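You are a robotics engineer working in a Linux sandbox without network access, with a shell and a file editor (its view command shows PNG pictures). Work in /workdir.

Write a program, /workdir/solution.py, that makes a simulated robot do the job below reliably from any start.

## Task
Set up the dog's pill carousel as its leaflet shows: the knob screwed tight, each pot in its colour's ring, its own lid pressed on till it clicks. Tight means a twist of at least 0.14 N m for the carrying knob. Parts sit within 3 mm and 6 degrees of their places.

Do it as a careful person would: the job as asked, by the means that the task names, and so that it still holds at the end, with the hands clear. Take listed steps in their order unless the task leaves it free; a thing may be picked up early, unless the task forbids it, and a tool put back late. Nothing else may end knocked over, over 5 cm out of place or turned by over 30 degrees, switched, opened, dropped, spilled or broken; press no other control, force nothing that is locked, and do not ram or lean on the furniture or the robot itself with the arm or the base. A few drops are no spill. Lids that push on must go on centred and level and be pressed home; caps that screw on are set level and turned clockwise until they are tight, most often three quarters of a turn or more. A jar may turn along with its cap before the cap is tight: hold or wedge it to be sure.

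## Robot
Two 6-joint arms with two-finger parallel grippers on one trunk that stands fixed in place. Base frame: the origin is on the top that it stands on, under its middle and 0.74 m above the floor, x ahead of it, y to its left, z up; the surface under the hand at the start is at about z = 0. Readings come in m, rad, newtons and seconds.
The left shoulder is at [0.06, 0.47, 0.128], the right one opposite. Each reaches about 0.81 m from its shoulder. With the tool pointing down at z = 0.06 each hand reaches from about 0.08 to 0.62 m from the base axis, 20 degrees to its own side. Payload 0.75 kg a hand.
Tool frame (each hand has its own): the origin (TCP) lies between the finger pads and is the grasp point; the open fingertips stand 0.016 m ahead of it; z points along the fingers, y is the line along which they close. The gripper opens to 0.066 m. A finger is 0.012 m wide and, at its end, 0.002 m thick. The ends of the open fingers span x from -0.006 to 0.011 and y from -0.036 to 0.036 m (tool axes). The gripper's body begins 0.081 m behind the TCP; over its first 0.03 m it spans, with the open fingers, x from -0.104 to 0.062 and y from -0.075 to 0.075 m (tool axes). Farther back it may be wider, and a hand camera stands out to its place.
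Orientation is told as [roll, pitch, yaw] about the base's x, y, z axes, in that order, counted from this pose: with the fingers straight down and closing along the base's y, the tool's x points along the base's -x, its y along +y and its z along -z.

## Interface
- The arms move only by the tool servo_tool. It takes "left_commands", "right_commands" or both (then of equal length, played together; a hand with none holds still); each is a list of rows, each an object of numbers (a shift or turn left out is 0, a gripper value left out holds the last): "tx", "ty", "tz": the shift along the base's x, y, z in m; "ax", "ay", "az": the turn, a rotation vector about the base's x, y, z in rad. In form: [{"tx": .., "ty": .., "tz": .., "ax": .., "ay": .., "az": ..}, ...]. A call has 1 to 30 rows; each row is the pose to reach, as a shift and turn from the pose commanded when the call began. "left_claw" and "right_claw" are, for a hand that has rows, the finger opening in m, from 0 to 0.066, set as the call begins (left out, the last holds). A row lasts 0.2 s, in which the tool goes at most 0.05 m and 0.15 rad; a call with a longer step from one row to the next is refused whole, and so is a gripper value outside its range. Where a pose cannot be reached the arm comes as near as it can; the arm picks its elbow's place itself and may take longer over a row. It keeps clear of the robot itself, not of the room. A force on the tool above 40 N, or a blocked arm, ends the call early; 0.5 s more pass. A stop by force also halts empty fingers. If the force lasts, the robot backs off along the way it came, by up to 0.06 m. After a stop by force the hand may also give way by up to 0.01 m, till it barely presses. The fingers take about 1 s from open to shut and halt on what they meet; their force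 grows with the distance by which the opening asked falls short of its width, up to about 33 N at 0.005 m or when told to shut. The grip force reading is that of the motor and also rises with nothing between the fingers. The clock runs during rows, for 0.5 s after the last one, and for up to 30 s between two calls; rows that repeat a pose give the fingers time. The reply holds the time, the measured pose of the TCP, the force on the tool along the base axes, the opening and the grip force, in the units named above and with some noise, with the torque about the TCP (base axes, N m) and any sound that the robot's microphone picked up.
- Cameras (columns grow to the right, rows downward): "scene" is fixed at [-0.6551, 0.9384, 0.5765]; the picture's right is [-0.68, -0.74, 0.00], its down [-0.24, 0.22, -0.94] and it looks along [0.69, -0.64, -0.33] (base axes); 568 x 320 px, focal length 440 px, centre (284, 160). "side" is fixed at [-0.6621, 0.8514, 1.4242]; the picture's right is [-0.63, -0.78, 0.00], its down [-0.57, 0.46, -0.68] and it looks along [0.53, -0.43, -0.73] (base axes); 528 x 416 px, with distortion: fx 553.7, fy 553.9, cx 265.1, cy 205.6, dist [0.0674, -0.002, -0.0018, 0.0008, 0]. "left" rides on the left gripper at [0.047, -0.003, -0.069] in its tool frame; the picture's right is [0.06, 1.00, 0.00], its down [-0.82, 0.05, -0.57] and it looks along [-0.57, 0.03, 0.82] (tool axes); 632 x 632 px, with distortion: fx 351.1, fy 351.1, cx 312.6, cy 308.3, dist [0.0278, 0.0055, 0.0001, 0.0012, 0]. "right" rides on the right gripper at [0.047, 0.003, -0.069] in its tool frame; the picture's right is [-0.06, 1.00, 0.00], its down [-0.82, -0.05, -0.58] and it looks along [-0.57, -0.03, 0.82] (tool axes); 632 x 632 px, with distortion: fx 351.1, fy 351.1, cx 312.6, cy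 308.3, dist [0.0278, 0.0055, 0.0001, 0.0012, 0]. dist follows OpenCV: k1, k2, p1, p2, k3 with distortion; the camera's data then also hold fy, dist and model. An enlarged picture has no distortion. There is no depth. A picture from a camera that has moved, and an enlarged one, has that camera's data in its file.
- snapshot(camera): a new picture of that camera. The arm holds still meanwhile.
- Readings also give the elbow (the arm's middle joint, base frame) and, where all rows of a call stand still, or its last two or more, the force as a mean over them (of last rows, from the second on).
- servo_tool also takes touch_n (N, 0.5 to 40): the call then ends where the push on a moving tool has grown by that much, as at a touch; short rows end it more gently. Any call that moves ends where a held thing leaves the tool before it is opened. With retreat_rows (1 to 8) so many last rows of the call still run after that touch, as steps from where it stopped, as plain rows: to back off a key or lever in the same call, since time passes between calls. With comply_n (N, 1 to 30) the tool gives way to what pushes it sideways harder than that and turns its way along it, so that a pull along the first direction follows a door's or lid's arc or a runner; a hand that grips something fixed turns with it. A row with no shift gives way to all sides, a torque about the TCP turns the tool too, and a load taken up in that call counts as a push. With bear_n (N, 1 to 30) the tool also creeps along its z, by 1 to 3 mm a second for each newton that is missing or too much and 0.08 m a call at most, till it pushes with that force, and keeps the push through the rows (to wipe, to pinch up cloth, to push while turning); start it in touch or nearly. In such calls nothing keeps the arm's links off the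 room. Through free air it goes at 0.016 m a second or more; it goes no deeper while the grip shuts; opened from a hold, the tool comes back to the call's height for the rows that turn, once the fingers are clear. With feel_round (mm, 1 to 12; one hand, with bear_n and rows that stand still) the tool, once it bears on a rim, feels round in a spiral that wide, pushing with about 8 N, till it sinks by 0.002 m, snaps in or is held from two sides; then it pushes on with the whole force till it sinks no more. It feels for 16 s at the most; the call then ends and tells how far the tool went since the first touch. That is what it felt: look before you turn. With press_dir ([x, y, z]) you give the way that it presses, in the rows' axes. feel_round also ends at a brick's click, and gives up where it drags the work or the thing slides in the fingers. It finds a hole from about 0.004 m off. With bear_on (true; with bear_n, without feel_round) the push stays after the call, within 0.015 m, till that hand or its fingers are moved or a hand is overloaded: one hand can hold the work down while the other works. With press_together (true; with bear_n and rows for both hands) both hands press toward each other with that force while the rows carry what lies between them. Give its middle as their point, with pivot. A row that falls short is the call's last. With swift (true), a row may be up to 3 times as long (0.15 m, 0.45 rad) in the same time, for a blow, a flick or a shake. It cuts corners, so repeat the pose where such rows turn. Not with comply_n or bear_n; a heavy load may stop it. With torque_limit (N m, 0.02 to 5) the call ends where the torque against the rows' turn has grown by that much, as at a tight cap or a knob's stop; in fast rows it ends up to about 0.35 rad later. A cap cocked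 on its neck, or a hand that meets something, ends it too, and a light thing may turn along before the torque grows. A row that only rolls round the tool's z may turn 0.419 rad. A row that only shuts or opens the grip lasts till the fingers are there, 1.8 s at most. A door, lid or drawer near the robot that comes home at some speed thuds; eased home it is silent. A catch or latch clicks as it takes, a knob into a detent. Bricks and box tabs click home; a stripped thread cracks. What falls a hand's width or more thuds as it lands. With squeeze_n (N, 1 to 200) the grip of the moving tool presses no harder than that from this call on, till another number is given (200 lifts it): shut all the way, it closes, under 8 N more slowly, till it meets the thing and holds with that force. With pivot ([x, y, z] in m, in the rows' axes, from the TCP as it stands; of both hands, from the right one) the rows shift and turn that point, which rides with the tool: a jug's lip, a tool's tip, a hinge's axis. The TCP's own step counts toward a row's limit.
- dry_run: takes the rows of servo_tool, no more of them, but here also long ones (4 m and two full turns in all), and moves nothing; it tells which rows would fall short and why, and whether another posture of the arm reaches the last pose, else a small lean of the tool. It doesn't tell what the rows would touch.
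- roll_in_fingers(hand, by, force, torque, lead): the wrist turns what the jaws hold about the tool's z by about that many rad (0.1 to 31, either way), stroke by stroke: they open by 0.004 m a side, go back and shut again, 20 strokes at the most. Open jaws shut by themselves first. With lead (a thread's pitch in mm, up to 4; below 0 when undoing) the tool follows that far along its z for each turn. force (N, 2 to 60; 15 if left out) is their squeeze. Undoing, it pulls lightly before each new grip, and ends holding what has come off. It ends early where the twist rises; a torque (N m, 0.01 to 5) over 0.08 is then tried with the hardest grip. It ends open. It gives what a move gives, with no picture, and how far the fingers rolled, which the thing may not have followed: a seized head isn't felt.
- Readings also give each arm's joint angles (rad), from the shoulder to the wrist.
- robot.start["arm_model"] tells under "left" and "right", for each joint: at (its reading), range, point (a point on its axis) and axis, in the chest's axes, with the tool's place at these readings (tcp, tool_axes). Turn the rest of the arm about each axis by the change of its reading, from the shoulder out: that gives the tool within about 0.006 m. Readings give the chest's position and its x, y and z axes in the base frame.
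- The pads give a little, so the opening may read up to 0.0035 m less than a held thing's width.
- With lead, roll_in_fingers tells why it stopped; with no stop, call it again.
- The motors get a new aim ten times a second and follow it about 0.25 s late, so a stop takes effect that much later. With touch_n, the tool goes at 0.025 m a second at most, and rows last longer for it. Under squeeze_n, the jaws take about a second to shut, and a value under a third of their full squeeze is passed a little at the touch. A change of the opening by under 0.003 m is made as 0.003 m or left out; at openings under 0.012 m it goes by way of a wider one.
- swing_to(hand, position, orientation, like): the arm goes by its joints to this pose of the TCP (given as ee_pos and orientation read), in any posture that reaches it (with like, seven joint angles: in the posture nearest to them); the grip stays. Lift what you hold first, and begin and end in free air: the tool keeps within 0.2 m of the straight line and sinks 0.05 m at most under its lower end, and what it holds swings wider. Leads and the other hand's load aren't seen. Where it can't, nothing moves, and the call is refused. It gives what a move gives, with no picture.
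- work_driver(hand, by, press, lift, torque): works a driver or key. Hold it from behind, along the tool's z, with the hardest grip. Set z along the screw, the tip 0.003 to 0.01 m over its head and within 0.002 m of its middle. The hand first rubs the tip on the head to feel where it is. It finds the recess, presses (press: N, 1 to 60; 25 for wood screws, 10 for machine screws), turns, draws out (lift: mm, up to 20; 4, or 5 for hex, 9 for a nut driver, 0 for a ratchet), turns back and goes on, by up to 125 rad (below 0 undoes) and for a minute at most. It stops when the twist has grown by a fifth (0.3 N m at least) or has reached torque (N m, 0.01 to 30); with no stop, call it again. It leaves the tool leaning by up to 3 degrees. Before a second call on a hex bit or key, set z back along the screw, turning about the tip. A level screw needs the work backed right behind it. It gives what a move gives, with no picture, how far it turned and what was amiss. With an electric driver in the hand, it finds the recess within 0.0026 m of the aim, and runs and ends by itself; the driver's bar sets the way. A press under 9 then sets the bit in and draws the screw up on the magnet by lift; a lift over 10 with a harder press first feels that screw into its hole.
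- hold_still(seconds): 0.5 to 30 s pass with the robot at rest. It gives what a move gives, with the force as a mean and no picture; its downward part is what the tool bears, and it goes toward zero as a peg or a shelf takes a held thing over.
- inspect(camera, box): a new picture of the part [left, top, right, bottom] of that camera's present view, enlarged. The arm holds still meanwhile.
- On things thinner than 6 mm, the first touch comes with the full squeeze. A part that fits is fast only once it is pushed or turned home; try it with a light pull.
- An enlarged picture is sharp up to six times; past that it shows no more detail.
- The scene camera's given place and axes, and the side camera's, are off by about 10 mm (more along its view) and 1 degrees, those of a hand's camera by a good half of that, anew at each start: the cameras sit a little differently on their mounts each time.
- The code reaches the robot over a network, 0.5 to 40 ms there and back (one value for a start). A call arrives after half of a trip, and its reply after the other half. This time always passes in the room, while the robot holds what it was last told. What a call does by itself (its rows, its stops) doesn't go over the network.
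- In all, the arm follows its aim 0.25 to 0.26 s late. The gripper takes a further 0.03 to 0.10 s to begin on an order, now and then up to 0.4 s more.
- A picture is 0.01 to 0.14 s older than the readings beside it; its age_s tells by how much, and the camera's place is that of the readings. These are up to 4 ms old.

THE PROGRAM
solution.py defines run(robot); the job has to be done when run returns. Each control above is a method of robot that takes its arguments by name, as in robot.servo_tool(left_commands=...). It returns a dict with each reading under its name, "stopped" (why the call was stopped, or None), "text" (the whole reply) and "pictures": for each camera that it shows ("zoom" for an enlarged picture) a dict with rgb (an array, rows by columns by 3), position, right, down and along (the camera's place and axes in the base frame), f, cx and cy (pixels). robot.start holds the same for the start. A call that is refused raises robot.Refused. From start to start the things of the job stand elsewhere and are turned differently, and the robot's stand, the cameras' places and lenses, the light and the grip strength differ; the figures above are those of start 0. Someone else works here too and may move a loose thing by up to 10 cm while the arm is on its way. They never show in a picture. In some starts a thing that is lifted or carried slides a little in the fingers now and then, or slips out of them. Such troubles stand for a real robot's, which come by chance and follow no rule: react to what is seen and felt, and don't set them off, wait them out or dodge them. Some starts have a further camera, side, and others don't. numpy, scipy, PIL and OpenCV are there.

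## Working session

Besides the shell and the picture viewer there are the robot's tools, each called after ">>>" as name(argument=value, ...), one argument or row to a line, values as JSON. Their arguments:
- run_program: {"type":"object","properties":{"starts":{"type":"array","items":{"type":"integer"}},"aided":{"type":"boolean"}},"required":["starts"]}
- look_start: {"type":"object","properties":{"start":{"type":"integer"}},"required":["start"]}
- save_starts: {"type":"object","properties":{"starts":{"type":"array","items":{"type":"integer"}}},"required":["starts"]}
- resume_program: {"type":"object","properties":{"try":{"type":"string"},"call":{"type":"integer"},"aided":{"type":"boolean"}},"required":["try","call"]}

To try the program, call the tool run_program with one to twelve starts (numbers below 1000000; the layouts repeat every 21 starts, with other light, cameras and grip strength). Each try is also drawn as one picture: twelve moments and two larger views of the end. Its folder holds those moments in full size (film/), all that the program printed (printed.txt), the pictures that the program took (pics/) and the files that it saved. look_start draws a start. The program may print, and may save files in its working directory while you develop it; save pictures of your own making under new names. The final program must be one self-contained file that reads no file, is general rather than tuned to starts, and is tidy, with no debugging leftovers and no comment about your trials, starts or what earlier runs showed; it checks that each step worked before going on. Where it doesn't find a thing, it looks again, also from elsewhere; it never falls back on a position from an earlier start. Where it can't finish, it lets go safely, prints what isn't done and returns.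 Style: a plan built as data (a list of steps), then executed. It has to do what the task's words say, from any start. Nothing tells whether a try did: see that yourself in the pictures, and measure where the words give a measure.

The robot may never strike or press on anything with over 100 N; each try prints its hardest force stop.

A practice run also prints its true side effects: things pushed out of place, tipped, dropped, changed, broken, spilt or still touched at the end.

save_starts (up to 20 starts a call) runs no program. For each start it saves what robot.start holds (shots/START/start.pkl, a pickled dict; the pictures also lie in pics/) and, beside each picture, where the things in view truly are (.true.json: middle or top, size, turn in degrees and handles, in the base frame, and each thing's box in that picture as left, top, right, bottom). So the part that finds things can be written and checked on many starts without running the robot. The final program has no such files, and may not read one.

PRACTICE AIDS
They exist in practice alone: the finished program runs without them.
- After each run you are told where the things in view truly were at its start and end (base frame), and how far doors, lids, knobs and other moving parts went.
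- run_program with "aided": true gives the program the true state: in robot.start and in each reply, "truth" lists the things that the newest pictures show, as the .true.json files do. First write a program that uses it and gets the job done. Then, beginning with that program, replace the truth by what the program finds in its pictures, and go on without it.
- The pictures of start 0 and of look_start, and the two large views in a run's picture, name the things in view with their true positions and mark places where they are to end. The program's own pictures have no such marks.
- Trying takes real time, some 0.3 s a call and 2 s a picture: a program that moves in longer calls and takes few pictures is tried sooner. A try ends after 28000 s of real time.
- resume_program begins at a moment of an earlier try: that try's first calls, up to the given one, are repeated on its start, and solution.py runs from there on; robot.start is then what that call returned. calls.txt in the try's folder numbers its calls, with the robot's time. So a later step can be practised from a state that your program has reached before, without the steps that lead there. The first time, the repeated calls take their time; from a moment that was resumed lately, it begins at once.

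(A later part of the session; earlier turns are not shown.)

```bash
cd /workdir; cat src/p4_bench.py src/p5_job.py
```

```text
# ------------------------------------------------------------------------------ the bench

LID_DEPTH = 0.009
MAP_CELL = 0.01
MAP_X, MAP_Y = np.arange(0.0, 0.9, MAP_CELL), np.arange(-0.9, 0.9, MAP_CELL)


@dataclass(eq=False)
class Part:
    kind: str
    colour: str
    pose: np.ndarray = None
    seated: bool = False
    clicked: bool = False
    pressed: bool = False
    lift: float = 0.0  # how far a seated part still is above its place
    last_seen: np.ndarray = None
    tried: list = field(default_factory=list)  # tool poses that have been used on it

    def __str__(self):
        return "the knob" if self.kind == "knob" else f"the {self.colour} {self.kind}"

    @property
    def seat(self):
        """Where it belongs, in the base's frame."""
        if self.kind == "knob":
            return pose(UP * BASE_TOP)
        return raised(ring_pose(self.colour), BASE_TOP + (HEIGHT["pot"] - LID_DEPTH) * (self.kind == "lid"))

    @property
    def middle(self):
        return self.pose[:3, 3] + self.pose[:3, 2] * HEIGHT[self.kind] / 2

    def lose(self):
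        if self.pose is not None:
            self.last_seen = self.middle
        self.pose, self.seated = None, False

    def solids(self, where=np.eye(4)):
        return part_solids(self.kind, self.colour, where)

    def right_way_round(self, view, where, others):
        """Whether the end that faces the camera is open or shut as it should be; None if that does not show.

        An open end is darker than its rim. So may a lid's top be in the hand's shadow, but that bears the day's name.
        """
        top = (view.pose[:3, 3] - where[:3, 3]) @ where[:3, 2] > 0
        face = where @ pose(UP * HEIGHT[self.kind] * top)
        sight = view.pose[:3, 3] - face[:3, 3]
        inside, rim = (view.brightness(face, RADIUS[self.kind] - inset, others) for inset in (0.0077, 0.0016))
        if self.kind == "knob" or min(len(inside), len(rim)) < 20 or unit(sight) @ face[:3, 2] * (2 * top - 1) < 0.3:
            return None
        bright, lid = np.percentile(rim, 75), self.kind == "lid"
        shut = np.median(inside) > 0.8 * bright or (lid and view.strokes(face) > 0.07 * bright)
        return bool(shut == (lid == top))

    def looks_right(self, view, where, others):
        """Its own colour has to prevail, and it has to be the right way round; the knob has to show whole and grey."""
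        patch = view.silhouette(self.solids(where)) > 0
        colour = max(COLOURS, key=lambda name: view.masks[name][patch].sum())
        if self.kind == "knob":
            ends = placed(where, np.outer([0.005, HEIGHT["knob"] - 0.005], UP))
            return view.shows(ends).all() and view.masks[colour][patch].mean() < 0.4
        return colour == self.colour and self.right_way_round(view, where, others)


def centred(kind, middle, axes):
    return pose(middle - axes[:, 2] * HEIGHT[kind] / 2, axes)


def lying(kind, middle, yaw):
    """The pose of a part on its side on the table, with its axis heading that way and its own x axis up."""
    droop = 0.04 if kind == "knob" else 0
    axes = about(2, yaw) @ about(1, droop) @ np.array([[0, 0, 1], [0, -1, 0], [1, 0, 0]])
    return centred(kind, middle * [1, 1, 0] + UP * (RADIUS[kind] - droop * HEIGHT[kind] / 2), axes)


def resting(kind, where):
    """The nearest pose in which a part stands or lies on the table."""
    middle = where[:3, 3] + where[:3, 2] * HEIGHT[kind] / 2
    if abs(where[2, 2]) < 0.7:
        return lying(kind, middle, heading(where[:3, 2]))
    axes = swing(where[:3, 2], UP * np.sign(where[2, 2])) @ where[:3, :3]
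    return centred(kind, middle * [1, 1, 0] + UP * HEIGHT[kind] / 2, axes)


def on_table(kind, where):
    rest = resting(kind, where)
    return abs(where[2, 3] - rest[2, 3]) < 0.006 and where[:3, 2] @ rest[:3, 2] > 0.99


def doubt_of(kind, where, spread):
    """How a loose part that is about in this pose may differ from it, along and about its own axes."""
    if abs(where[2, 2]) > 0.7 and (kind == "knob" or on_table(kind, where)):
        return [spread, spread, 0.0007, 0.004, 0.004, 1e-4]
    if on_table(kind, where):
        return [0.0007, spread, spread, 25 * spread, 0.004, 1e-4]
    return [spread, spread, spread, 25 * spread, 25 * spread, 1e-4]


class Bench:
    """What is known about the table: the base, the parts, the robot's own fixtures and the backdrop."""

    def __init__(self, shoulders):
        self.base = None
        self.parts = {(kind, colour): Part(kind, colour) for kind in ("pot", "lid") for colour in COLOURS}
        self.parts["knob", "grey"] = Part("knob", "grey")
        self.fixtures = [Solid(pose(), [(0, 0.048), (0.05, 0.048)], None),
                         Solid(pose(rotation=about(1, -0.27)), [(0, 0.036), (0.7, 0.036)], None)]
        for shoulder in shoulders:
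            foot = pose(shoulder * [1, 1, 0])
            self.fixtures += [Solid(foot, [(0, 0.105), (0.02, 0.105)], None),
                              Solid(foot, [(0, 0.065), (0.16, 0.065)], None)]
        self.bare = np.zeros((len(MAP_Y), len(MAP_X)), np.uint8)
        self.backdrop = np.full(len(MAP_Y), 0.4)

    def move_base(self, where):
        self.base = where
        for part in self.parts.values():
            if part.seated:
                part.pose = where @ raised(part.seat, part.lift)

    def loose(self, without=()):
        parts = [part for part in self.parts.values() if part.pose is not None and not part.seated]
        return [solid for part in parts if part not in without for solid in part.solids(part.pose)]

    def carousel(self, without=()):
        """The base with all that is seated on it, in its own frame."""
        parts = [part for part in self.parts.values() if part.seated and part not in without]
        return base_solids() + [solid for part in parts for solid in part.solids(raised(part.seat, part.lift))]

    def solids(self, without=()):
        return self.loose(without) + (shifted(self.base, self.carousel(without)) if self.base is not None else [])

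    def accounted_for(self, view, solids):
        """A mask of these solids of the carousel, of the robot, and of any part that has just been made out."""
        return view.explained | view.silhouette(shifted(self.base, solids), 2) | view.silhouette(self.fixtures, 4)

    def patches(self, view, part):
        """Patches of the part's colour that may be the part; white passes for the knob's grey."""
        return view.blobs(part.colour, self.accounted_for(view, self.carousel()[0 if part.kind == "knob" else 1:]))

    def usual_poses(self, view, part):
        """Poses on the table that would explain the picture: the knob on its side, the other parts upright."""
        if part.kind == "knob":
            yield from view.search_knob(0, self.accounted_for(view, self.carousel()))
            return
        for blob in filter(view.amid_table, self.patches(view, part)):
            depth = cv2.distanceTransform(blob, cv2.DIST_L2, 5)
            for _ in range(2):
                _, radius, _, centre = cv2.minMaxLoc(depth)
                spot = view.on_plane(centre, HEIGHT[part.kind] / 2)[0]
                if 0.008 < radius * view.local(spot)[2] / view.focal[0] < 0.03:
                    yield pose(spot * [1, 1, 0])
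                cv2.circle(depth, centre, round(1.5 * radius), 0, -1)

    def fallen_poses(self, view, part):
        """Poses that would explain the picture if the part has fallen: any way up, on the table or the carousel."""
        kind, half = part.kind, HEIGHT[part.kind] / 2

        def over_base(point):
            return norm((point - self.base[:3, 3])[:2]) < BASE_RADIUS + 0.04

        for floor in (0.01, BASE_TOP, RING_TOP) if kind == "knob" else ():
            guesses = view.search_knob(floor, self.accounted_for(view, []))
            yield from (guess for guess in guesses if over_base(guess[:3, 3]))
        if kind == "knob":
            yield from self.base @ pose(rim_points([(BASE_TOP, 0.021)], 14))
            yield from self.base @ raised(np.array([ring_pose(colour) for colour in COLOURS]), BASE_TOP)
        for blob in self.patches(view, part):
            centre = np.argwhere(blob).mean(0)[::-1]
            spot = view.on_plane(centre, half)[0]
            if not 0.015 < blob.sum() ** 0.5 * view.local(spot)[2] / view.focal[0] < 0.09:
                continue
            floors = [0, BASE_TOP, RING_TOP, BASE_TOP + HEIGHT["pot"]]
            for floor in floors if over_base(spot) else floors[:1] if view.amid_table(blob) else []:
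                upright, lower = (view.on_plane(centre, floor + height)[0] for height in (half, RADIUS[kind]))
                yield from (centred(kind, upright, axes) for axes in (np.eye(3), FINGERS_DOWN))
                yield from (raised(lying(kind, lower, yaw), floor) for yaw in YAWS[::3])

    def spot(self, view, part, fallen=False):
        """The best fit of a loose part in this picture, or None; a pot and its lid compete for the same patches.

        Of a fallen part neither end may show. A close fit then has to do, and may be the wrong way round.
        Less is asked of a knob that stands beside its stud, where shade blurs its outline.
        """
        rivals = [rival for rival in self.parts.values() if rival.colour == part.colour and not rival.seated]
        others = self.solids(rivals)

        def convinces(rival, fit):
            by_stud = rival.kind == "knob" and tilt(fit.pose) < 0.1 and norm((fit.pose - self.base)[:2, 3]) < 0.03
            close = fit.support > (0.35 if by_stud else 0.5) and fit.count > 25
            verdict = close and rival.looks_right(view, fit.pose, others)
            return fallen and fit.support > 0.75 if verdict is None else verdict

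        def fits(rival):
            guesses = [*self.usual_poses(view, rival), *(self.fallen_poses(view, rival) if fallen else [])]
            found = [view.fit(rival.solids(), guess, doubt_of(rival.kind, guess, 0.01), 0.008, others)
                     for guess in guesses if norm(view.local(guess[:3, 3])) < 0.6]
            return [fit for fit in found if convinces(rival, fit)]

        own = fits(part)
        for other in [fit for rival in rivals if own and rival is not part for fit in fits(rival)]:
            own = [fit for fit in own if fit.support > other.support or norm((fit.pose - other.pose)[:2, 3]) > 0.025]
        return max(own, key=lambda fit: fit.support, default=None)

    def map_table(self, view):
        """Note where bare table is seen. The backdrop (leaflet, wall) begins where it ends, row by row."""
        cells = np.stack(np.meshgrid(MAP_X, MAP_Y, [0.0]), -1)[:, :, 0]
        clear = cv2.morphologyEx(view.masks["table"], cv2.MORPH_OPEN, round_kernel(4))
        self.bare |= view.sample(clear, view.pixels(cells)) & (norm(cells - view.pose[:3, 3], axis=2) < 0.7)
        self.bare |= distance_to(Solid(self.base, DISC, None), cells) < 0.02
        hidden = cv2.morphologyEx(1 - self.bare, cv2.MORPH_OPEN, round_kernel(4)) & (MAP_X > 0.4)
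        self.backdrop = np.where(hidden.any(1), MAP_X[hidden.argmax(1)], MAP_X[-1])

    def clearance(self, tools, points, without=()):
        """For each tool pose, the least distance of these points of the hand from anything on the table."""
        points = placed(tools, points)
        gap = np.full(points.shape[:-1], 1.0)
        low, high = points.reshape(-1, 3).min(0) - 0.17, points.reshape(-1, 3).max(0) + 0.17
        for solid in self.solids(without) + self.fixtures:
            if (solid.pose[:2, 3] > low[:2]).all() and (solid.pose[:2, 3] < high[:2]).all():
                gap = np.minimum(gap, distance_to(solid, points))
        nearest = np.min([np.roll(self.backdrop, k) for k in range(-2, 3)], 0)
        limit = np.minimum(np.interp(points[..., 1], MAP_Y, nearest) + 0.35 * points[..., 2], max(nearest.max(), 0.6))
        return np.minimum(gap, limit - points[..., 0]).min(-1)

    def free_spots(self, part, shoulders, radius):
        """Places near the part where that radius of table is open, well within reach from these shoulders."""
        spots = np.stack(np.meshgrid(np.arange(0.08, 0.5, 0.03), np.arange(-0.6, 0.6, 0.03), [0.0]), -1).reshape(-1, 3)
        reach = norm((spots[:, None] - shoulders)[..., :2], axis=2)
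        room = self.clearance(pose(spots), np.array([UP * 0.01]), [part]) - radius
        cost = (norm(spots - part.middle, axis=1) + 10 * np.maximum(0.05 - room, 0)
                + 10 * np.maximum(np.abs(reach - 0.41) - 0.11, 0).max(1))
        cost[room < 0.012] = np.inf
        chosen = []
        while len(chosen) < 6 and np.isfinite(cost.min()):
            chosen.append(spots[cost.argmin()])
            cost[norm(spots - chosen[-1], axis=1) < 0.05] = np.inf
        return np.reshape(chosen, (-1, 3))
# ------------------------------------------------------------------------------ getting about

BASE_DOUBT = [0.02] * 3 + [0.1] * 3
DRAWN_IN = [-0.16, 1.7, 0, 1.6]
# Where a hand looks from to cover its side of the table: azimuth and radius from the shoulder, height, lean.
SWEEP = np.array([(-0.3, 0.2, 0.27, 0.3), (0.35, 0.3, 0.3, 0.1), (0.95, 0.36, 0.28, 0.1),
                  (0.8, 0.22, 0.27, 0.3), (1.5, 0.24, 0.27, 0.3), (2.1, 0.24, 0.27, 0.45)])


class Explorer:
    """Both arms at the bench: moving clear of things, and looking for them."""

    def __init__(self, robot):
        self.arms = [Arm(robot, side) for side in ("left", "right")]
        self.bench = Bench([arm.shoulder for arm in self.arms])
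        self.dice = np.random.default_rng(0)

    def other(self, arm):
        return self.arms[arm is self.arms[0]]

    def nearest_first(self, point):
        return sorted(self.arms, key=lambda arm: norm(point - arm.shoulder))

    def gap(self, arm, tools, points, part):
        """For each tool pose, how far these points of the hand stay from everything but the table and the part."""
        return np.minimum(self.bench.clearance(tools, points, [part]), arm.guard_gap(tools, points))

    def room(self, arm, tools):
        """Clearance of the hand and its load from things and from the layer over the table, at each tool pose."""
        points = [BODY_POINTS, both_fingers(arm.width)]
        if arm.load:
            points += [placed(arm.in_hand, rim_points(profile, 10)) for profile in SHAPES[arm.load.kind]]
        points = np.vstack(points)
        return np.minimum(self.gap(arm, tools, points, arm.load), lowest(tools, points) - 0.02)

    def routes(self, arm, ends):
        """Joint paths between two tool poses: ever higher arcs, then drawn in, then by way of some third posture."""
        first, last = arm.inverse(ends)

        def tops(heights):
            return np.clip(arm.inverse(np.array(list(map(raised, ends, heights)))), JOINT_LOW, JOINT_HIGH)

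        for height in (0, 0.08, 0.11, 0.14, 0.18, 0.23):
            yield np.array([first, *tops(np.maximum(height - ends[:, 2, 3], 0)), last])
        up, down = tops(np.maximum(0.15 - ends[:, 2, 3], 0))
        yield np.array([first, up, np.r_[up[0], DRAWN_IN, up[5]], np.r_[down[0], DRAWN_IN, down[5]], down, last])
        for _ in range(80):
            up, down = tops(self.dice.uniform(0, 0.1, 2))
            via = up + (down - up) * self.dice.random(6) + self.dice.normal(0, 0.15, 6)
            yield np.array([first, up, np.clip(via, JOINT_LOW, JOINT_HIGH), down, last])

    def travel(self, arm, goal):
        """Take the hand to a pose, by the first route that keeps clear of everything."""
        ends = np.array([arm.pose, goal])
        at_ends = self.room(arm, ends)
        best = (-np.inf, None)
        for route in self.routes(arm, ends):
            path = arm.spaced(route, 0.015)
            tools = arm.forward(path)
            away = norm((tools[:, None] - ends)[..., :2, 3], axis=2)
            spare = (self.room(arm, tools) - np.minimum((at_ends - 0.002 + 0.3 * away).min(1), 0.025)).min()
            best = max(best, (spare, path), key=lambda option: option[0])
            if spare >= 0:
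                break
        if best[0] < 0: log('  route', round(best[0], 4), at_ends.round(3), arm.inverse(ends).round(2).tolist())
        if best[0] < -0.012:
            raise Trouble(f"the {arm.side} arm has no clear way")
        arm.follow(best[1][1:])

    def park(self, arm):
        """Lift the hand and swing it aside, out of the other arm's way."""
        goal = pose(arm.shoulder * [1, 1, 0] + [0.25, 0, 0.24], hand_axes(0, 0))
        if arm.miss(goal) > 0.04:
            self.travel(arm, goal)

    def viewpoints(self, arm, target, distances, leans):
        """Clear tool poses within reach, from which the target shows between the fingers."""
        ray = arm.camera[:3, :3] @ unit([0, -0.3, 1])
        yaw, lean, distance = (grid.ravel() for grid in np.meshgrid(YAWS[::2], leans, distances))
        axes = hand_axes(yaw, lean)
        tools = pose(target - (axes @ (arm.camera[:3, 3] + distance[:, None] * ray)[..., None])[..., 0], axes)
        tools = tools[arm.reaches(tools) & ((axes @ ray)[:, 2] < -0.6) & (tools[:, 2, 3] > 0.09)]
        return tools[self.room(arm, tools) > 0.025] if len(tools) else tools

    def sweep(self, arm, stray=0):
        """Pictures from high up that cover the arm's side of the table."""
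        self.park(self.other(arm))
        strays = stray * self.dice.uniform(-1, 1, SWEEP.shape) * [0.3, 0.03, 0.02, 0.2]
        for azimuth, radius, height, lean in SWEEP + strays:
            axes = about(2, azimuth * arm.inward)
            self.travel(arm, pose(arm.shoulder * [1, 1, 0] + axes @ [radius, 0, height], axes @ hand_axes(0, lean)))
            yield arm.look()

    def views_of(self, point, distance, count):
        """Pictures of a place on the table from several sides, the handiest first."""
        arm = self.nearest_first(point)[0]
        self.park(self.other(arm))
        tools = self.viewpoints(arm, point * [1, 1, 0], [distance], (0.6, 0.4, 0.2, 0, -0.2))
        for _ in range(count):
            if len(tools):
                chosen = tools[norm(arm.inverse(tools) - arm.q, axis=1).argmin()]
                tools = tools[tools[:, :3, 1] @ chosen[:3, 1] < 0.3]
                self.travel(arm, chosen)
                yield arm.look()

    def search(self, point):
        """Pictures for finding a lost thing: of the place where it was, then of the whole table."""
        if point is not None:
            yield from self.views_of(point, 0.3, 3)
        for arm in self.arms if point is None else self.nearest_first(point):
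            yield from self.sweep(arm, stray=1)

    def find(self, part):
        """Look for a part; near where it was last seen, it may have fallen."""
        for view in self.search(part.last_seen):
            fit = self.bench.spot(view, part, fallen=part.last_seen is not None)
            if fit:
                part.pose = fit.pose
                log('  found', part, part.middle.round(3), part.pose[:3, 2].round(2), round(fit.support, 2))
                return
        raise Trouble(f"{part} is not to be seen")

    def spot_base(self, view):
        """Fit the base wherever it shows in the picture."""
        guess = view.search_base()
        fit = None if guess is None else view.fit(self.bench.carousel(), guess, BASE_DOUBT, 0.02, self.bench.loose())
        return fit if fit and fit.support > 0.35 and fit.count > 150 else None

    def find_base(self):
        for view in self.search(self.bench.base[:3, 3]):
            fit = self.spot_base(view)
            if fit:
                self.bench.move_base(level(fit.pose))
                log('  found base', fit.pose[:3, 3].round(3), round(fit.support, 2))
                return
        raise Trouble("the base is not to be seen")

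    def calibrate(self, arm):
        """Look at the base from many postures, and solve for the arm's errors. Returns the base's pose."""
        self.park(self.other(arm))
        sightings = []

        def note(view):
            fit = self.spot_base(view)
            if fit:
                sightings.append(sighting(view, fit))
                solution = solve_errors(arm, sightings)
                arm.errors = solution.errors
                self.bench.move_base(solution.base)
                self.bench.map_table(view)
                log('calib', arm.side, round(fit.support, 2), round(solution.misfit, 2), solution.base[:2, 3].round(4), arm.q.round(2))
            return fit

        for _ in range(16):
            if not sightings and not any(map(note, chain([arm.look()], self.sweep(arm), self.sweep(arm, stray=1)))):
                raise Trouble("the base is not to be seen")
            tools = self.viewpoints(arm, self.bench.base[:3, 3], (0.19, 0.25, 0.33), np.arange(-0.6, 0.9, 0.2))
            joints = arm.inverse(tools) * [1, 1, 1, 1, 1, 0.4]
            used = np.array([q for q, _, _ in sightings]) * [1, 1, 1, 1, 1, 0.4]
            self.travel(arm, tools[norm(joints[:, None] - used, axis=2).min(1).argmax()])
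            if not note(arm.look()):
                any(map(note, self.sweep(arm)))
            if len(sightings) >= 9:
                arm.calibrated = True
                return self.bench.base
        raise Trouble(f"the {arm.side} arm could not be calibrated")

    def agree(self, bases, tolerance):
        """No arm can tell the offset of its own waist; choose both so that they see the base at one place."""
        def turned(offsets):
            return [pose(arm.shoulder, about(2, offset)) @ pose(-arm.shoulder) @ bases[arm]
                    for arm, offset in zip(self.arms, offsets)]

        def misfit(offsets):
            left, right = turned(offsets)
            return np.r_[untwist(inv(left) @ right)[[0, 1, 5]] / [0.001, 0.001, 0.004], offsets / ERROR_DOUBT[0]]

        best = least_squares(misfit, np.zeros(2))
        log('agree', best.x, best.cost)
        if best.cost > tolerance:
            return False
        for arm, offset in zip(self.arms, best.x):
            arm.errors[0] += offset
        self.bench.move_base(turned(best.x)[1])
        return True

    def calibrate_arms(self):
        """Calibrate each arm, and once more if they disagree, as they do when the base is moved in between."""
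        left, right = self.arms
        bases = {left: self.calibrate(left)}
        for arm, tolerance in ((right, 15), (left, 40), (right, np.inf)):
            bases[arm] = self.calibrate(arm)
            if self.agree(bases, tolerance):
                return

    def survey(self):
        """Look the table over, again if any part is missing; note where it is bare and where the loose parts are."""
        self.bench.bare[:] = 0
        best = {}
        for stray in (0, 1, 1):
            for view in chain(*(self.sweep(arm, stray) for arm in self.arms[::-1])):
                self.bench.map_table(view)
                for key, part in self.bench.parts.items():
                    fit = None if part.seated else self.bench.spot(view, part)
                    if fit and fit.support * fit.count ** 0.25 > best.get(key, 0):
                        best[key], part.pose = fit.support * fit.count ** 0.25, fit.pose
            log(self.bench.base[:3, 3].round(4), [(str(p), None if p.pose is None else p.middle.round(3).tolist()) for p in self.bench.parts.values()])
            if all(part.pose is not None for part in self.bench.parts.values()):
                return
```

```bash
cd /workdir; cat src/p6_hands.py
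```

```text
# ------------------------------------------------------------------------------ handling

PAD = np.array([0.0, 0.0, 0.01])
HOVER = 0.045
# Where parts are gripped: how far up their axis, and how wide they are there.
HOLDS = {"pot": (0.022, 0.036), "lid": (0.0085, 0.0424),
         "knob": (0.067, 0.0316), "shaft": (0.036, 0.016), "foot": (0.005, 0.036)}
SPINS = pose(rotation=about(2, YAWS))
ASKEW_DOUBT = [0.006] * 3 + [0.2, 0.2, 1e-4]
HELD_DOUBT = np.array([0.0015, 0.001, 0.004, 0.01, 0.06, 1e-4])


def leans_round(best, spread, step, weight):
    """Angles between a grip and its part's axis, each with a penalty that grows from the best one on."""
    offsets = sorted(np.arange(-round(spread / step), round(spread / step) + 1) * step, key=abs)
    return [(way * (best + offset), weight * abs(offset)) for offset in offsets for way in ((-1, 1) if best else (1,))]


SEATING_LEANS = leans_round(0, 0.48, 0.08, 4)
STANDING_LEANS = leans_round(0, 0.88, 0.08, 4)
RIGHTING_LEANS = leans_round(1.0, 0.4, 0.1, 2)
LYING_LEANS = leans_round(np.pi / 2, 0.6, 0.15, 2)
TURNING_LEANS = leans_round(0.75 * np.pi, 0.1, 0.05, 2)

Move = namedtuple("Move", "cost arm span pick put seating", defaults=(None,) * 5)
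NO_MOVE = Move(np.inf)


def grip_on(hold, lean):
    """The tool's pose in a part's frame; the fingers close along the part's y axis."""
    height, pad = HOLDS[hold][0], PAD
    if hold in ("pot", "lid"):
        height, pad = height + 0.007 * abs(np.sin(lean)), PAD + [TIP[0], 0, 0]
        if abs(lean) > 0.65 * np.pi:
            height = HEIGHT[hold] - height
    return pose(UP * height, hand_axes(0, lean)) @ pose(-pad)


class Handler(Explorer):
    """Choosing grips, and picking and putting parts by eye."""

    def cost(self, arm, tools, part, span, margin):
        """How awkward each tool pose is for taking or leaving a part; infinite where it is impossible.

        The margin is the room that is wanted beside the fingers. Poses that have been tried before cost more.
        """
        cost = np.full(len(tools), np.inf)
        good = (np.abs(tools[:, 2, 1]) < 0.52) & (lowest(tools, BODY_POINTS) > 0.01)
        good &= (lowest(tools, both_fingers(span + 0.016)) > 0) & arm.reaches(tools) & arm.reaches(raised(tools, 0.02))
        if good.any():
            tools, q = tools[good], arm.inverse(tools[good])
            body = np.minimum(self.gap(arm, tools, BODY_POINTS, part), lowest(tools, BODY_POINTS))
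            fingers = self.gap(arm, tools, both_fingers(span + 0.005), part)
            cramped = np.maximum(1 - body / 0.025, 0) ** 2 + np.maximum(1 - fingers / margin, 0) ** 2
            strained = 3 * np.maximum(0.75 - q[:, 2], 0) + 2 * np.maximum(0.5 - q[:, 4], 0) + 0.02 * q[:, 5] ** 2
            repeated = sum(norm(steps(used, tools) / np.repeat([0.015, 0.3], 3), axis=1) < 1 for used in part.tried)
            cost[good] = (np.where((body > 0.002) & (fingers > 0), 0, np.inf)
                          + 3 * cramped + strained + 3 * np.abs(tools[:, 2, 1]) + repeated)
        return cost

    def put_cost(self, arm, puts, part, span, seating):
        """At a ring, the camera is best outside the base, from where it sees the other rings."""
        cost = self.cost(arm, puts, part, span, 0.008 if seating else 0.015)
        if seating and part.kind != "knob":
            cost += 0.5 - 0.5 * puts[:, :3, 0] @ self.bench.base[:3, :3] @ unit(part.seat[:3, 3] * [1, 1, 0])
        return cost

    def opening_for(self, arm, tool, part, span):
        """The opening that leaves the fingers as far from the part as from anything else."""
        def slack(opening):
            fingers = both_fingers(opening)
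            sunk = abs(tool[2, 1]) > 0.1 and lowest(tool, fingers) < 0.0005
            return min((opening - span) / 2, self.gap(arm, tool[None], fingers, part)[0], 0 if sunk else 1)

        return max(np.minimum(span + np.arange(0.006, 0.031, 0.002), OPEN), key=slack)

    def plan(self, arm, part, goals, leans, hold, seating=False):
        """The easiest way for the arm to take the part and bring it to one of these poses."""
        best, span = NO_MOVE, HOLDS[hold][1]
        for lean, penalty in leans:
            if penalty < best.cost and len(goals):
                grips = SPINS @ grip_on(hold, lean)
                picks, puts = part.pose @ grips, np.vstack([goal @ grips for goal in goals])
                taking = penalty + self.cost(arm, picks, part, span, 0.02)
                if taking.min() < best.cost:
                    leaving = self.put_cost(arm, puts, part, span, seating)
                    best = cheapest([best, Move(taking.min() + leaving.min(), arm, span, picks[taking.argmin()],
                                                puts[leaving.argmin()], seating)])
        return best

    def best_at_seat(self, part, shut=False):
        """The arm and tool pose that work most easily on the part's seat: in a grip, or with shut fingers."""
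        best, span = NO_MOVE, 0 if shut else HOLDS[part.kind][1]
        for lean, penalty in SEATING_LEANS[:1] if part.kind == "knob" else SEATING_LEANS:
            puts = self.bench.base @ raised(part.seat, 0.02 * shut) @ SPINS @ grip_on(part.kind, lean)
            for arm in self.arms if penalty < best.cost else []:
                cost = penalty + self.put_cost(arm, puts, part, span, True)
                best = cheapest([best, Move(cost.min(), arm, span, None, puts[cost.argmin()], True)])
        return best

    def stands(self, part, arms):
        """Poses in which the part can be stood on the table, within reach of these arms."""
        return pose(self.bench.free_spots(part, [arm.shoulder for arm in arms], RADIUS[part.kind]))

    def beds(self, part, arm):
        """Poses in which the part can be laid on its side, such that the arm can stand it up from there."""
        return [lying(part.kind, spot, heading(spot - arm.shoulder) + angle)
                for spot in self.bench.free_spots(part, [arm.shoulder], 0.04) for angle in (-1.6, 1.6)]

    def choose(self, part, bother):
        """The part's next move: to its seat, or to where it is easier to take, if that is worth the bother."""
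        ideal, kind = self.best_at_seat(part), part.kind
        if not ideal.arm:
            return NO_MOVE
        log('  ideal', ideal.arm.side, round(ideal.cost, 2))

        def to_stand(leans):
            return cheapest(self.plan(arm, part, self.stands(part, [arm, ideal.arm]), leans, kind) for arm in self.arms)

        def to_bed(leans, hold):
            return cheapest(self.plan(arm, part, self.beds(part, arm), leans, hold) for arm in self.arms)

        if tilt(part.pose) > 0.75 * np.pi:
            return to_bed(TURNING_LEANS, kind)
        if tilt(part.pose) > 0.25 * np.pi:
            move, extra = to_stand(RIGHTING_LEANS), 3 * bother
            other = to_bed(LYING_LEANS, "shaft" if kind == "knob" else kind) if move.cost > extra else NO_MOVE
            if kind == "knob" and min(move.cost, other.cost) > extra:
                other = cheapest([other, to_bed(LYING_LEANS, "foot"), to_bed(LYING_LEANS, "knob")])
        else:
            leans = SEATING_LEANS[:1] if kind == "knob" else SEATING_LEANS
            move = cheapest(self.plan(arm, part, [self.bench.base @ part.seat], leans, kind, True) for arm in self.arms)
            extra = ideal.cost + bother
            other = to_stand(STANDING_LEANS) if move.cost > extra else NO_MOVE
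        return other if other.cost + extra < move.cost else move

    def fetch(self, part):
        """Take a part in a grip that can seat it; it may have to be stood up or brought nearer first."""
        for bother in (0.8, 2, 4, 8, 16):
            if part.pose is None:
                self.find(part)
            if on_table(part.kind, part.pose):
                part.pose = resting(part.kind, part.pose)
            move = self.choose(part, bother)
            if not move.arm:
                break
            log(part, 'direct' if move.seating else 'relay', move.arm.side, round(move.cost, 2), 'lean', np.arccos(np.clip(-move.pick[:3, 2] @ part.pose[:3, 2], -1, 1)).round(2), 'at', part.middle.round(3), 'to', move.put[:3, 3].round(3), 'q', move.arm.inverse(np.array([move.pick, move.put])).round(2).tolist(), 't', move.arm.reply['clock'])
            self.pick(part, move)
            if move.seating:
                return move
            self.set_down(move.arm, move.put)
        part.lose()
        raise Trouble(f"there is no good grip on {part}")

    def refit(self, view, part, search):
        """Bring a loose part's pose up to date; it has to be about where it was."""
        before, others = part.pose, self.bench.solids([part])
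        fit = view.fit(part.solids(), before, doubt_of(part.kind, before, 0.005), search, others)
        log('  refit', round(fit.support, 2), fit.count, (untwist(inv(part.pose) @ fit.pose) * 1000).round(1))
        if fit.support < 0.7:
            askew = view.fit(part.solids(), before, ASKEW_DOUBT, 0.012, others)
            log('  askew?', round(askew.support, 2), (untwist(inv(part.pose) @ askew.pose) * 1000).round(1))
            fit = askew if askew.support > max(fit.support + 0.25, 0.6) else fit
        if fit.support < 0.35:
            fit = self.bench.spot(view, part, fallen=True)
        if not fit:
            part.lose()
            raise Trouble(f"{part} is not where it was")
        part.pose = pose(fit.pose[:3, 3], swing(before[:3, 2], fit.pose[:3, 2]) @ before[:3, :3])
        if norm(part.pose[:3, 3] - before[:3, 3]) > 0.02 or part.pose[:3, 2] @ before[:3, 2] < 0.95:
            log('  now', part.middle.round(3), part.pose[:3, 2].round(2), round(fit.support, 2))
            raise Trouble(f"{part} has moved")

    def glance(self, view, known):
        """Note any other loose parts that show nearby in the picture, as they may have been moved."""
        view.explained = view.silhouette(known.solids(known.pose), 4)
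        for part in self.bench.parts.values():
            fit = None if part.seated or part is known else self.bench.spot(view, part)
            if fit and fit.support > 0.65 and norm(fit.pose[:2, 3] - view.tool[:2, 3]) < 0.15:
                if part.pose is None or norm(fit.pose[:3, 3] - part.pose[:3, 3]) > 0.008: log('  glance', part, None if part.pose is None else part.pose[:3, 3].round(3), fit.pose[:3, 3].round(3), round(fit.support, 2))
                part.pose = fit.pose

    def pick(self, part, move):
        arm, relative = move.arm, inv(part.pose) @ move.pick
        part.tried += [move.pick, move.put]
        self.park(self.other(arm))
        arm.claw(self.opening_for(arm, move.pick, part, move.span))
        self.travel(arm, raised(move.pick, HOVER))
        view = arm.look()
        self.refit(view, part, 0.012)
        self.glance(view, part)
        if part.right_way_round(view, part.pose, self.bench.solids([part])) is False:
            part.pose = part.pose @ pose(UP * HEIGHT[part.kind], FINGERS_DOWN)
            raise Trouble(f"{part} is the other way round")
        if self.bench.clearance((part.pose @ relative)[None], both_fingers(arm.opening), [part]) < -0.002:
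            raise Trouble(f"something is in the way of {part}")
        arm.settle(raised(part.pose @ relative, 0.03), (arm.opening - move.span) / 7, 3)
        arm.slide(raised(part.pose @ relative, 0.005))
        self.refit(arm.look(), part, 0.004)
        arm.settle(part.pose @ relative, 0.001)
        log('  at grip', (untwist(inv(part.pose @ relative) @ arm.pose) * 1000).round(1), round(arm.opening, 3))
        if arm.miss(part.pose @ relative) > 0.004:
            raise Trouble(f"the hand does not get to {part}")
        if not arm.grip(move.span):
            raise Trouble(f"the fingers missed {part}")
        view = arm.look()
        self.refit(view, part, 0.003)
        arm.load, arm.in_hand = part, inv(view.tool) @ part.pose
        arm.slide(raised(arm.pose, 0.025))
        self.check_load(arm, arm.look())

    def check_load(self, arm, view):
        """Measure how the part lies in the fingers; tells whether that shows clearly."""
        part = arm.load
        guess, others = view.tool @ arm.in_hand, self.bench.solids([part])
        fit = view.fit(part.solids(), guess, [1e-4] * 3 + [1e-3] * 3, 0.0005, others)
        loose = view.fit(part.solids(), guess, HELD_DOUBT, 0.004, others)
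        if max(fit.support, loose.support) < 0.35:
            loose = view.fit(part.solids(), guess, 3 * HELD_DOUBT, 0.01, others)
        log('  held', round(fit.support, 2), round(loose.support, 2), fit.count, (untwist(inv(guess) @ loose.pose) * 1000).round(1), arm.width)
        slid = loose.support > fit.support + 0.25
        if slid:
            fit = loose
            arm.in_hand = inv(view.tool) @ fit.pose
            log('  SLID')
        part.pose = view.tool @ arm.in_hand
        if not arm.holding or (fit.support < 0.15 and fit.count > 20):
            raise Trouble(f"{part} has slipped")
        return fit.support > (0.6 if slid else 0.28) or fit.count <= 20

    def check_base(self, view, search=0.004, without=()):
        """Bring the base's pose up to date. It may have turned a little, but has to be about where it was."""
        base, body = self.bench.base, self.bench.carousel(without)
        others = self.bench.loose() + [solid for part in without if part.seated for solid in part.solids(part.pose)]
        fit = view.fit(body, base, [0.003, 0.003, 0.001, 0.004, 0.004, 0.02], search, others)
        log('  base', round(fit.support, 2), fit.count, (untwist(inv(base) @ fit.pose) * 1000).round(1))
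        if fit.support < 0.4:
            guesses = base @ pose(rotation=about(2, np.linspace(-0.6, 0.3, 7)))
            fits = [view.fit(body, guess, [0.01, 0.01, 0.001, 0.004, 0.004, 0.1], 0.012, others) for guess in guesses]
            fit = max([fit] + fits, key=lambda option: option.support)
            log('  base again', round(fit.support, 2), fit.count, (untwist(inv(base) @ fit.pose) * 1000).round(1))
        if fit.support < 0.28:
            raise Trouble("the base is not where it was")
        self.bench.move_base(fit.pose)

    @staticmethod
    def aligned(arm, goal):
        """The tool pose, nearest to the present one, that brings the held part into the goal's place and axis."""
        now = arm.pose @ arm.in_hand
        return pose(goal[:3, 3], swing(now[:3, 2], goal[:3, 2]) @ now[:3, :3]) @ inv(arm.in_hand)

    def let_go(self, arm):
        """Open the fingers as far as there is room, and lift them straight off the part."""
        part, arm.load = arm.load, None
        log('  before', (arm.pose[:3, 3] * 1000).round(1))
        arm.relax()
        held = arm.pose
        part.pose = held @ arm.in_hand
        arm.claw(self.opening_for(arm, held, part, arm.span))
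        log('  let go', (held[:3, 3] * 1000).round(1), (untwist(inv(held) @ arm.pose) * 1000).round(1), round(arm.opening, 3))
        arm.follow(arm.inverse(np.array([raised(held, height) for height in (0.002, 0.015, 0.03, HOVER)])), 0.007)
        log('  lifted', (untwist(inv(raised(held, HOVER)) @ arm.pose) * 1000).round(1))

    def set_down(self, arm, put):
        """Put the held part on the table."""
        part = arm.load
        spot = resting(part.kind, put @ arm.in_hand)
        self.travel(arm, raised(put, 0.03))
        view = arm.look()
        self.check_load(arm, view)
        self.glance(view, part)
        if self.bench.clearance(spot[None], np.vstack([rim_points(p, 12) for p in SHAPES[part.kind]]), [part]) < 0.002:
            raise Trouble(f"the place meant for {part} is taken")
        goal = self.aligned(arm, spot)
        arm.settle(raised(goal, 0.006), 0.002)
        arm.slide(raised(goal, -0.002), free=False)
        log('  down', (untwist(inv(goal) @ arm.pose) * 1000).round(1), arm.reply[arm.side + '_contact_force'])
        self.let_go(arm)
        part.pose = resting(part.kind, part.pose)
```

```bash
cd /workdir; cat src/p7_steps.py
```

```text
# ------------------------------------------------------------------------------ the job

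# How far above its place a part first meets its seat, and where it comes to rest before it is pressed or screwed.
ENTRY = {"pot": RING_TOP - BASE_TOP, "lid": LID_DEPTH, "knob": STUD_TOP - BASE_TOP}
REST = {"pot": 0.0, "lid": 0.002, "knob": 0.0073}
EASY_REACH = 0.555
PITCH = 0.00125
ROLL_LIMIT = 2.7
TIGHT = 0.14
WRIST_FRICTION = 0.08
GENTLY, FIRMLY = (6, 10, 14), (8, 14, 20, 25, 29, 33, 36)
PROUD = 0.0013
ATTEMPTS = 7


def is_home(offset):
    return norm(offset[:2]) < 0.0022 and offset[2] < 0.0024 and norm(offset[3:5]) < 0.07


class Job(Handler):
    """The steps of the plan. Each checks its own result, raises Trouble if that is not right, and can be repeated."""

    def __init__(self, robot):
        super().__init__(robot)
        self.shaken, self.undone = True, []

    def hover_over(self, part):
        """Bring the handiest hand over a part's seat. Returns its arm."""
        move = self.best_at_seat(part, shut=True)
        if not move.arm:
            raise Trouble(f"no hand gets to the place of {part}")
        self.park(self.other(move.arm))
        self.travel(move.arm, raised(move.put, 0.035))
        return move.arm

    def draw_base_near(self):
        """If the base stands too far off, hook the shut fingers into its nearest ring and draw it in."""
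        bench = self.bench
        for _ in range(3):
            shoulder = self.nearest_first(bench.base[:3, 3])[0].shoulder
            way = (shoulder - bench.base[:3, 3]) * [1, 1, 0]
            if norm(way) < EASY_REACH:
                return
            pulls = about(2, np.array([0, -0.25, 0.25, -0.5, 0.5])) @ unit(way) * (norm(way) - EASY_REACH + 0.02)
            room = [min(distance_to(solid, bench.base[:3, 3] + pull) for solid in bench.loose()) for pull in pulls]
            pull = pulls[np.minimum(room, BASE_RADIUS + 0.02).argmax()]
            pot = min((bench.parts["pot", colour] for colour in COLOURS),
                      key=lambda part: -(bench.base @ part.seat)[:3, 3] @ pull)
            arm = self.hover_over(pot)
            self.check_base(arm.look(), 0.012)
            hook, slack = arm.tips_at((bench.base @ pot.seat)[:3, 3] + UP * 0.005), 0.012 * unit(pull)
            arm.claw(0)
            arm.settle(raised(hook, 0.015), 0.002)
            arm.slide(hook)
            arm.slide(pose(pull + slack) @ hook, free=False)
            arm.slide(pose(pull) @ hook, free=False)
            arm.slide(raised(pose(pull) @ hook, HOVER))
            arm.claw(OPEN)
            self.find_base()
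        raise Trouble("the base does not come nearer")

    def insert(self, part):
        """Fetch a part and lower it into its seat. Returns the arm, which still holds it."""
        move = self.fetch(part)
        arm, entry, rest = move.arm, ENTRY[part.kind], REST[part.kind]
        self.travel(arm, raised(move.put, entry + 0.035))
        self.line_up(arm, entry + 0.012, 0.003, search=0.012)
        arm.heard = ""
        for attempt in range(4):
            goal = self.line_up(arm, entry + 0.003, 0.0008)
            arm.slide(raised(goal, max(entry - 0.006, rest - 0.001)), 0.004, free=False)
            log('  enter', ((arm.pose - goal)[:3, 3] * 1000).round(1), arm.reply[arm.side + '_contact_force'])
            arm.sink(7)
            aside, above = norm((arm.pose - goal)[:2, 3]), (arm.pose - goal)[2, 3]
            log('  rest', ((arm.pose - goal)[:3, 3] * 1000).round(1), arm.reply[arm.side + '_contact_force'])
            if above > rest + 0.0015 and "snap" not in arm.heard and aside < 0.0015 * (1 + attempt):
                arm.feel_in()
                log('  felt', ((arm.pose - goal)[:3, 3] * 1000).round(1), arm.reply[arm.side + '_contact_force'])
                arm.sink(7)
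                aside, above = norm((arm.pose - goal)[:2, 3]), (arm.pose - goal)[2, 3]
                log('  rest', ((arm.pose - goal)[:3, 3] * 1000).round(1), arm.reply[arm.side + '_contact_force'])
            if part.kind == "knob" and above < rest - 0.003:
                raise Trouble("the knob has missed its stud")
            if (above < rest + 0.002 and aside < 0.005) or "snap" in arm.heard:
                return arm
            arm.slide(raised(arm.pose, entry + 0.01 - above))
        raise Trouble(f"{part} does not go in")

    def line_up(self, arm, height, within, search=0.004):
        """Bring the held part that high over its seat, by eye. Returns the tool pose that seats it."""
        part, view = arm.load, arm.look()
        clear = self.check_load(arm, view)
        if not clear or (part.kind == "knob" and norm((grip_on("knob", 0) @ arm.in_hand)[:3, 3]) > 0.004):
            raise Trouble(f"{part} has slid in the fingers")
        self.check_base(view, search)
        goal = self.aligned(arm, self.bench.base @ part.seat)
        arm.settle(raised(goal, height), within, 5)
        log('  over', ((arm.pose - goal)[:3, 3] * 1000).round(1))
        if arm.miss(raised(goal, height)) > within + 0.004:
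            raise Trouble(f"{part} does not get over its place")
        return goal

    def release(self, arm):
        arm.load.seated = True
        self.let_go(arm)
        self.bench.move_base(self.bench.base)

    def offset(self, view, part):
        """How a seated pot or lid lies against its place, along and about its axes; None if that does not show."""
        self.check_base(view, 0.008, [part])
        seat, others = self.bench.base @ part.seat, self.bench.solids([part])
        fit = view.fit(part.solids(), part.pose, [0.001, 0.001, 0.002, 0.03, 0.03, 1e-4], 0.003, others)
        if fit.support < 0.6:
            doubt = [0.004] * 3 + [0.15, 0.15, 1e-4]
            askew = max((view.fit(part.solids(), raised(part.pose, lift), doubt, 0.008, others)
                         for lift in (0, 0.005, 0.011)), key=lambda option: option.support)
            log('  askew?', round(fit.support, 2), round(askew.support, 2), (untwist(inv(seat) @ askew.pose) * 1000).round(1))
            fit = askew if askew.support > max(fit.support + 0.25, 0.5) else fit
        log('  seat', part, round(fit.support, 2), fit.count, (untwist(inv(seat) @ fit.pose) * 1000).round(1), part.looks_right(view, fit.pose, others))
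        if fit.support > 0.25 and (part.kind == "pot" or part.clicked or part.looks_right(view, fit.pose, others)):
            return untwist(inv(seat) @ fit.pose)
        return None

    def examine(self, arm, part):
        """A seated part's offset, as seen from where the hand is, or else from other sides."""
        for view in chain([arm.look()], self.views_of(part.middle, 0.2, 3)):
            offset = self.offset(view, part)
            if offset is not None:
                return offset
        part.lose()
        raise Trouble(f"{part} is not in its place")

    def unseat(self, part, offset):
        """Note that a part has to be taken up again from where it has stuck."""
        part.seated, part.pose = False, self.bench.base @ part.seat @ twist(offset)
        raise Trouble(f"{part} sits askew")

    # ---- the knob

    def fit_knob(self, knob):
        if not knob.seated:
            arm = self.insert(knob)
            knob.lift = REST["knob"]
            self.stroke(arm, knob, WRIST_FRICTION)
            self.release(arm)
        self.tighten(knob)

    @staticmethod
    def screw(arm, knob, pace, count, **options):
        """Roll the wrist clockwise in so many rows, following the thread down. Tells whether it was stopped."""
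        before = arm.command[5]
        rolls = np.unique(np.minimum(before + pace * np.arange(1, count + 1), ROLL_LIMIT))
        rows = np.tile(arm.command, (len(rolls), 1))
        rows[:, 5] = rolls
        sinking = pose(np.outer(before - rolls, UP * PITCH / (2 * np.pi)))
        stopped = arm.servo(arm.inverse(sinking @ arm.forward(rows)), **options)
        knob.lift -= (arm.command[5] - before) * PITCH / (2 * np.pi)
        log('  turn', arm.q[5].round(2), arm.reply[arm.side + '_contact_force'], arm.reply[arm.side + '_moment'], 'lift', round(knob.lift * 1000, 1))
        if stopped and "torque" not in stopped:
            raise Trouble(f"the {arm.side} arm was stopped: {stopped}")
        return bool(stopped)

    def stroke(self, arm, knob, friction):
        """Turn the held knob to the end of the wrist's range; tells whether it got tight before that.

        Where the twist rises, it goes on in small steps. The knob is tight when the twist is well above
        what is asked, or stays above that for so long that the base must be turning along.
        """
        while arm.command[5] < ROLL_LIMIT - 0.01:
            if self.screw(arm, knob, 0.14 if knob.lift > 0.002 else 0.06, MOST_ROWS, torque_limit=0.2):
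                twists = []
                while arm.command[5] < ROLL_LIMIT - 0.01 and (len(twists) < 6 or np.median(twists[-5:]) > TIGHT):
                    self.screw(arm, knob, 0.008, 2)
                    twists.append(arm.torque - friction)
                    if twists[-1] > 2.5 * TIGHT or len(twists) > 45:
                        return True
        return False

    def tighten(self, knob):
        """Turn the knob down its thread, stroke by stroke."""
        arm, frictions = self.nearest_first(knob.middle)[0], [WRIST_FRICTION]

        def grip():
            q = arm.inverse(knob.pose @ grip_on("knob", 0))
            return arm.forward(np.r_[q[:5], -ROLL_LIMIT])

        def measure():
            view = arm.look()
            self.check_base(view, 0.008, [knob])
            fit = view.fit(knob.solids(), knob.pose, [0.0003, 0.0003, 0.002, 0.003, 0.003, 1e-4], 0.003)
            log('  knob', round(fit.support, 2), fit.count, 'lift', round(knob.lift * 1000, 1), (untwist(inv(self.bench.base @ knob.seat) @ fit.pose) * 1000).round(1))
            if fit.support > 0.25:
                knob.lift = max((inv(self.bench.base @ knob.seat) @ fit.pose)[2, 3], 0)
            self.bench.move_base(self.bench.base)

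        self.park(self.other(arm))
        arm.claw(0.05)
        self.travel(arm, raised(grip(), 0.03))
        measure()
        for _ in range(14):
            arm.follow(arm.inverse(grip()), 0.045)
            frictions.append(abs(arm.torque))
            measure()
            arm.settle(grip(), 0.001, 3)
            if not arm.grip(HOLDS["knob"][1]):
                knob.lose()
                raise Trouble("the knob is not on its stud")
            tight = self.stroke(arm, knob, max(np.median(frictions), WRIST_FRICTION))
            arm.relax()
            arm.claw(0.05)
            self.bench.move_base(self.bench.base)
            if tight:
                arm.slide(raised(arm.pose, 0.03))
                measure()
                if knob.lift > 0.0025:
                    raise Trouble("the knob jams above its seat")
                knob.lift = 0.0
                return
        raise Trouble("the knob does not get tight")

    # ---- pots and lids

    def seat_pot(self, pot):
        if pot.seated:
            arm = self.hover_over(pot)
        else:
            arm = self.insert(pot)
            self.release(arm)
        offset = self.examine(arm, pot)
        if not is_home(offset):
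            self.unseat(pot, offset)

    def close_lid(self, lid):
        """A snap while a lid is put on need not be its click, so each is pressed, and again if it stands proud."""
        if lid.seated:
            arm = self.hover_over(lid)
        else:
            arm = self.insert(lid)
            self.release(arm)
            lid.clicked, lid.pressed = "snap" in arm.heard, False
        offset = self.examine(arm, lid)
        if lid.clicked and not is_home(offset):
            offset = self.examine(self.push_on(lid, offset, GENTLY), lid)
        if offset[2] < 0.006 and not (lid.clicked and lid.pressed and offset[2] < PROUD):
            offset = self.examine(self.push_on(lid, offset, FIRMLY), lid)
            lid.pressed = True
        if not lid.clicked and offset[2] > 0.004:
            self.unseat(lid, offset)
        if not (lid.clicked and is_home(offset)):
            raise Trouble(f"{lid} is not home")

    def push_on(self, lid, offset, forces):
        """Press a lid with the shut fingertips, at its high side if it is tilted, till it clicks. Returns the arm."""
        arm = self.hover_over(lid)
        self.check_base(arm.look(), 0.008, [lid])
        side = np.clip(0.12 * np.array([-offset[4], offset[3]]), -0.01, 0.01)
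        goal = arm.tips_at(placed(self.bench.base @ lid.seat @ twist(offset), np.array([[*side, HEIGHT["lid"]]]))[0])
        arm.claw(0)
        arm.settle(raised(goal, 0.008), 0.0015, 3)
        arm.heard = ""
        arm.slide(raised(goal, -0.001), 0.004, free=False)
        with suppress(Trouble):
            for force in forces:
                arm.press(force)
                log('  press', force, ((arm.pose - goal)[:3, 3] * 1000).round(1), arm.reply[arm.side + '_contact_force'], arm.reply[arm.side + '_moment'])
                if "snap" in arm.heard or (goal - arm.pose)[2, 3] > 0.008 + max(offset[2], 0):
                    break
        lid.clicked |= "snap" in arm.heard
        arm.relax()
        arm.slide(raised(arm.pose, HOVER))
        arm.claw(OPEN)
        return arm

    # ---- running the plan

    @staticmethod
    def back_off(arm):
        """Take an arm in hand and lift it clear. It keeps what it carries, and lets go of anything else."""
        arm.adrift = True
        arm.anchor()
        if arm.load and not arm.holding:
            arm.load.pose = arm.pose @ arm.in_hand
            arm.load.lose()
            arm.load = None
        if not arm.load and arm.opening < arm.width - 0.008:
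            arm.claw(min(arm.width + 0.008, OPEN))
        if arm.pose[2, 3] < 0.12:
            arm.slide(raised(arm.pose, 0.04))
        if not arm.load:
            arm.claw(OPEN)

    def put_aside(self, arm):
        """Put what the hand holds on open table, by touch."""
        part = arm.load
        goals = [*self.stands(part, [arm]), *(self.beds(part, arm) if part.kind == "knob" else [])]
        puts = np.vstack([goal @ SPINS for goal in goals]) @ inv(arm.in_hand)
        costs = self.put_cost(arm, puts, part, arm.span, False)
        self.travel(arm, raised(puts[np.lexsort((puts[:, 2, 2], costs))[0]], 0.02))
        arm.lower_to_touch()
        self.let_go(arm)
        part.pose = resting(part.kind, part.pose)

    def recover(self):
        """Lift the hands clear, make sure of the base, and put down what is still held."""
        for arm in self.arms:
            self.back_off(arm)
        if all(arm.calibrated for arm in self.arms):
            with suppress(Trouble):
                self.find_base()
        for arm in self.arms:
            if arm.load:
                self.put_aside(arm)

    def stand_back(self):
        for arm in self.arms:
            self.park(arm)

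    def round_order(self):
        """The colours in turn round the base, ending at the handiest ring, since the last one has the least room."""
        if "survey the table" in self.undone:
            return COLOURS
        finished = copy(self)
        finished.bench = deepcopy(self.bench)
        for part in finished.bench.parts.values():
            part.seated = True
        first = 1 + np.argmin([finished.best_at_seat(finished.bench.parts["lid", colour]).cost for colour in COLOURS])
        return COLOURS[first:] + COLOURS[:first]

    def perform(self, step):
        """Do a step, recovering and trying again after whatever goes wrong; tells whether it got done."""
        for _ in range(0 if step.needs in self.undone else ATTEMPTS):
            try:
                log('STEP', step.name, _dump(self, step.name))
                if self.shaken:
                    self.recover()
                self.shaken = True
                step.action(self, *(self.bench.parts[key] for key in step.parts))
                self.shaken = False
                return True
            except Exception as trouble:
                print(f"{step.name}: {trouble}")
                log('TROUBLE', step.name, str(trouble)[:150], max(arm.reply['clock'] for arm in self.arms), '' if isinstance(trouble, Trouble) else __import__('traceback').format_exc())
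        return False

    def execute(self, plan):
        """Do the steps in order. One that fails gets another turn at the end of its stage, when there is more room."""
        for _, stage in groupby(plan, key=lambda step: step.stage):
            put_off = [step for step in stage if not self.perform(step)]
            self.undone += [step.name for step in put_off if not self.perform(step)]


Step = namedtuple("Step", "stage name action parts needs", defaults=((), None))
OPENING_STEPS = [
    Step("arms", "calibrate the arms", Job.calibrate_arms),
    Step("table", "survey the table", Job.survey, (), "calibrate the arms"),
    Step("base", "have the base within reach", Job.draw_base_near, (), "survey the table"),
    Step("knob", "screw the knob tight", Job.fit_knob, [("knob", "grey")], "survey the table"),
]


def closing_steps(colours):
    return [
        *(Step("pots", f"seat the {c} pot", Job.seat_pot, [("pot", c)], "survey the table") for c in colours),
        *(Step("lids", f"press the {c} lid on", Job.close_lid, [("lid", c)], f"seat the {c} pot") for c in colours),
        *(Step("check", f"check the {c} lid", Job.close_lid, [("lid", c)], f"press the {c} lid on") for c in colours),
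        Step("end", "take the hands clear", Job.stand_back),
    ]


def run(robot):
    job = Job(robot)
    job.execute(OPENING_STEPS)
    job.execute(closing_steps(job.round_order()))
    print("Not done: " + "; ".join(job.undone) if job.undone else "The pill carousel is set up.")
    log('END', job.undone)
```

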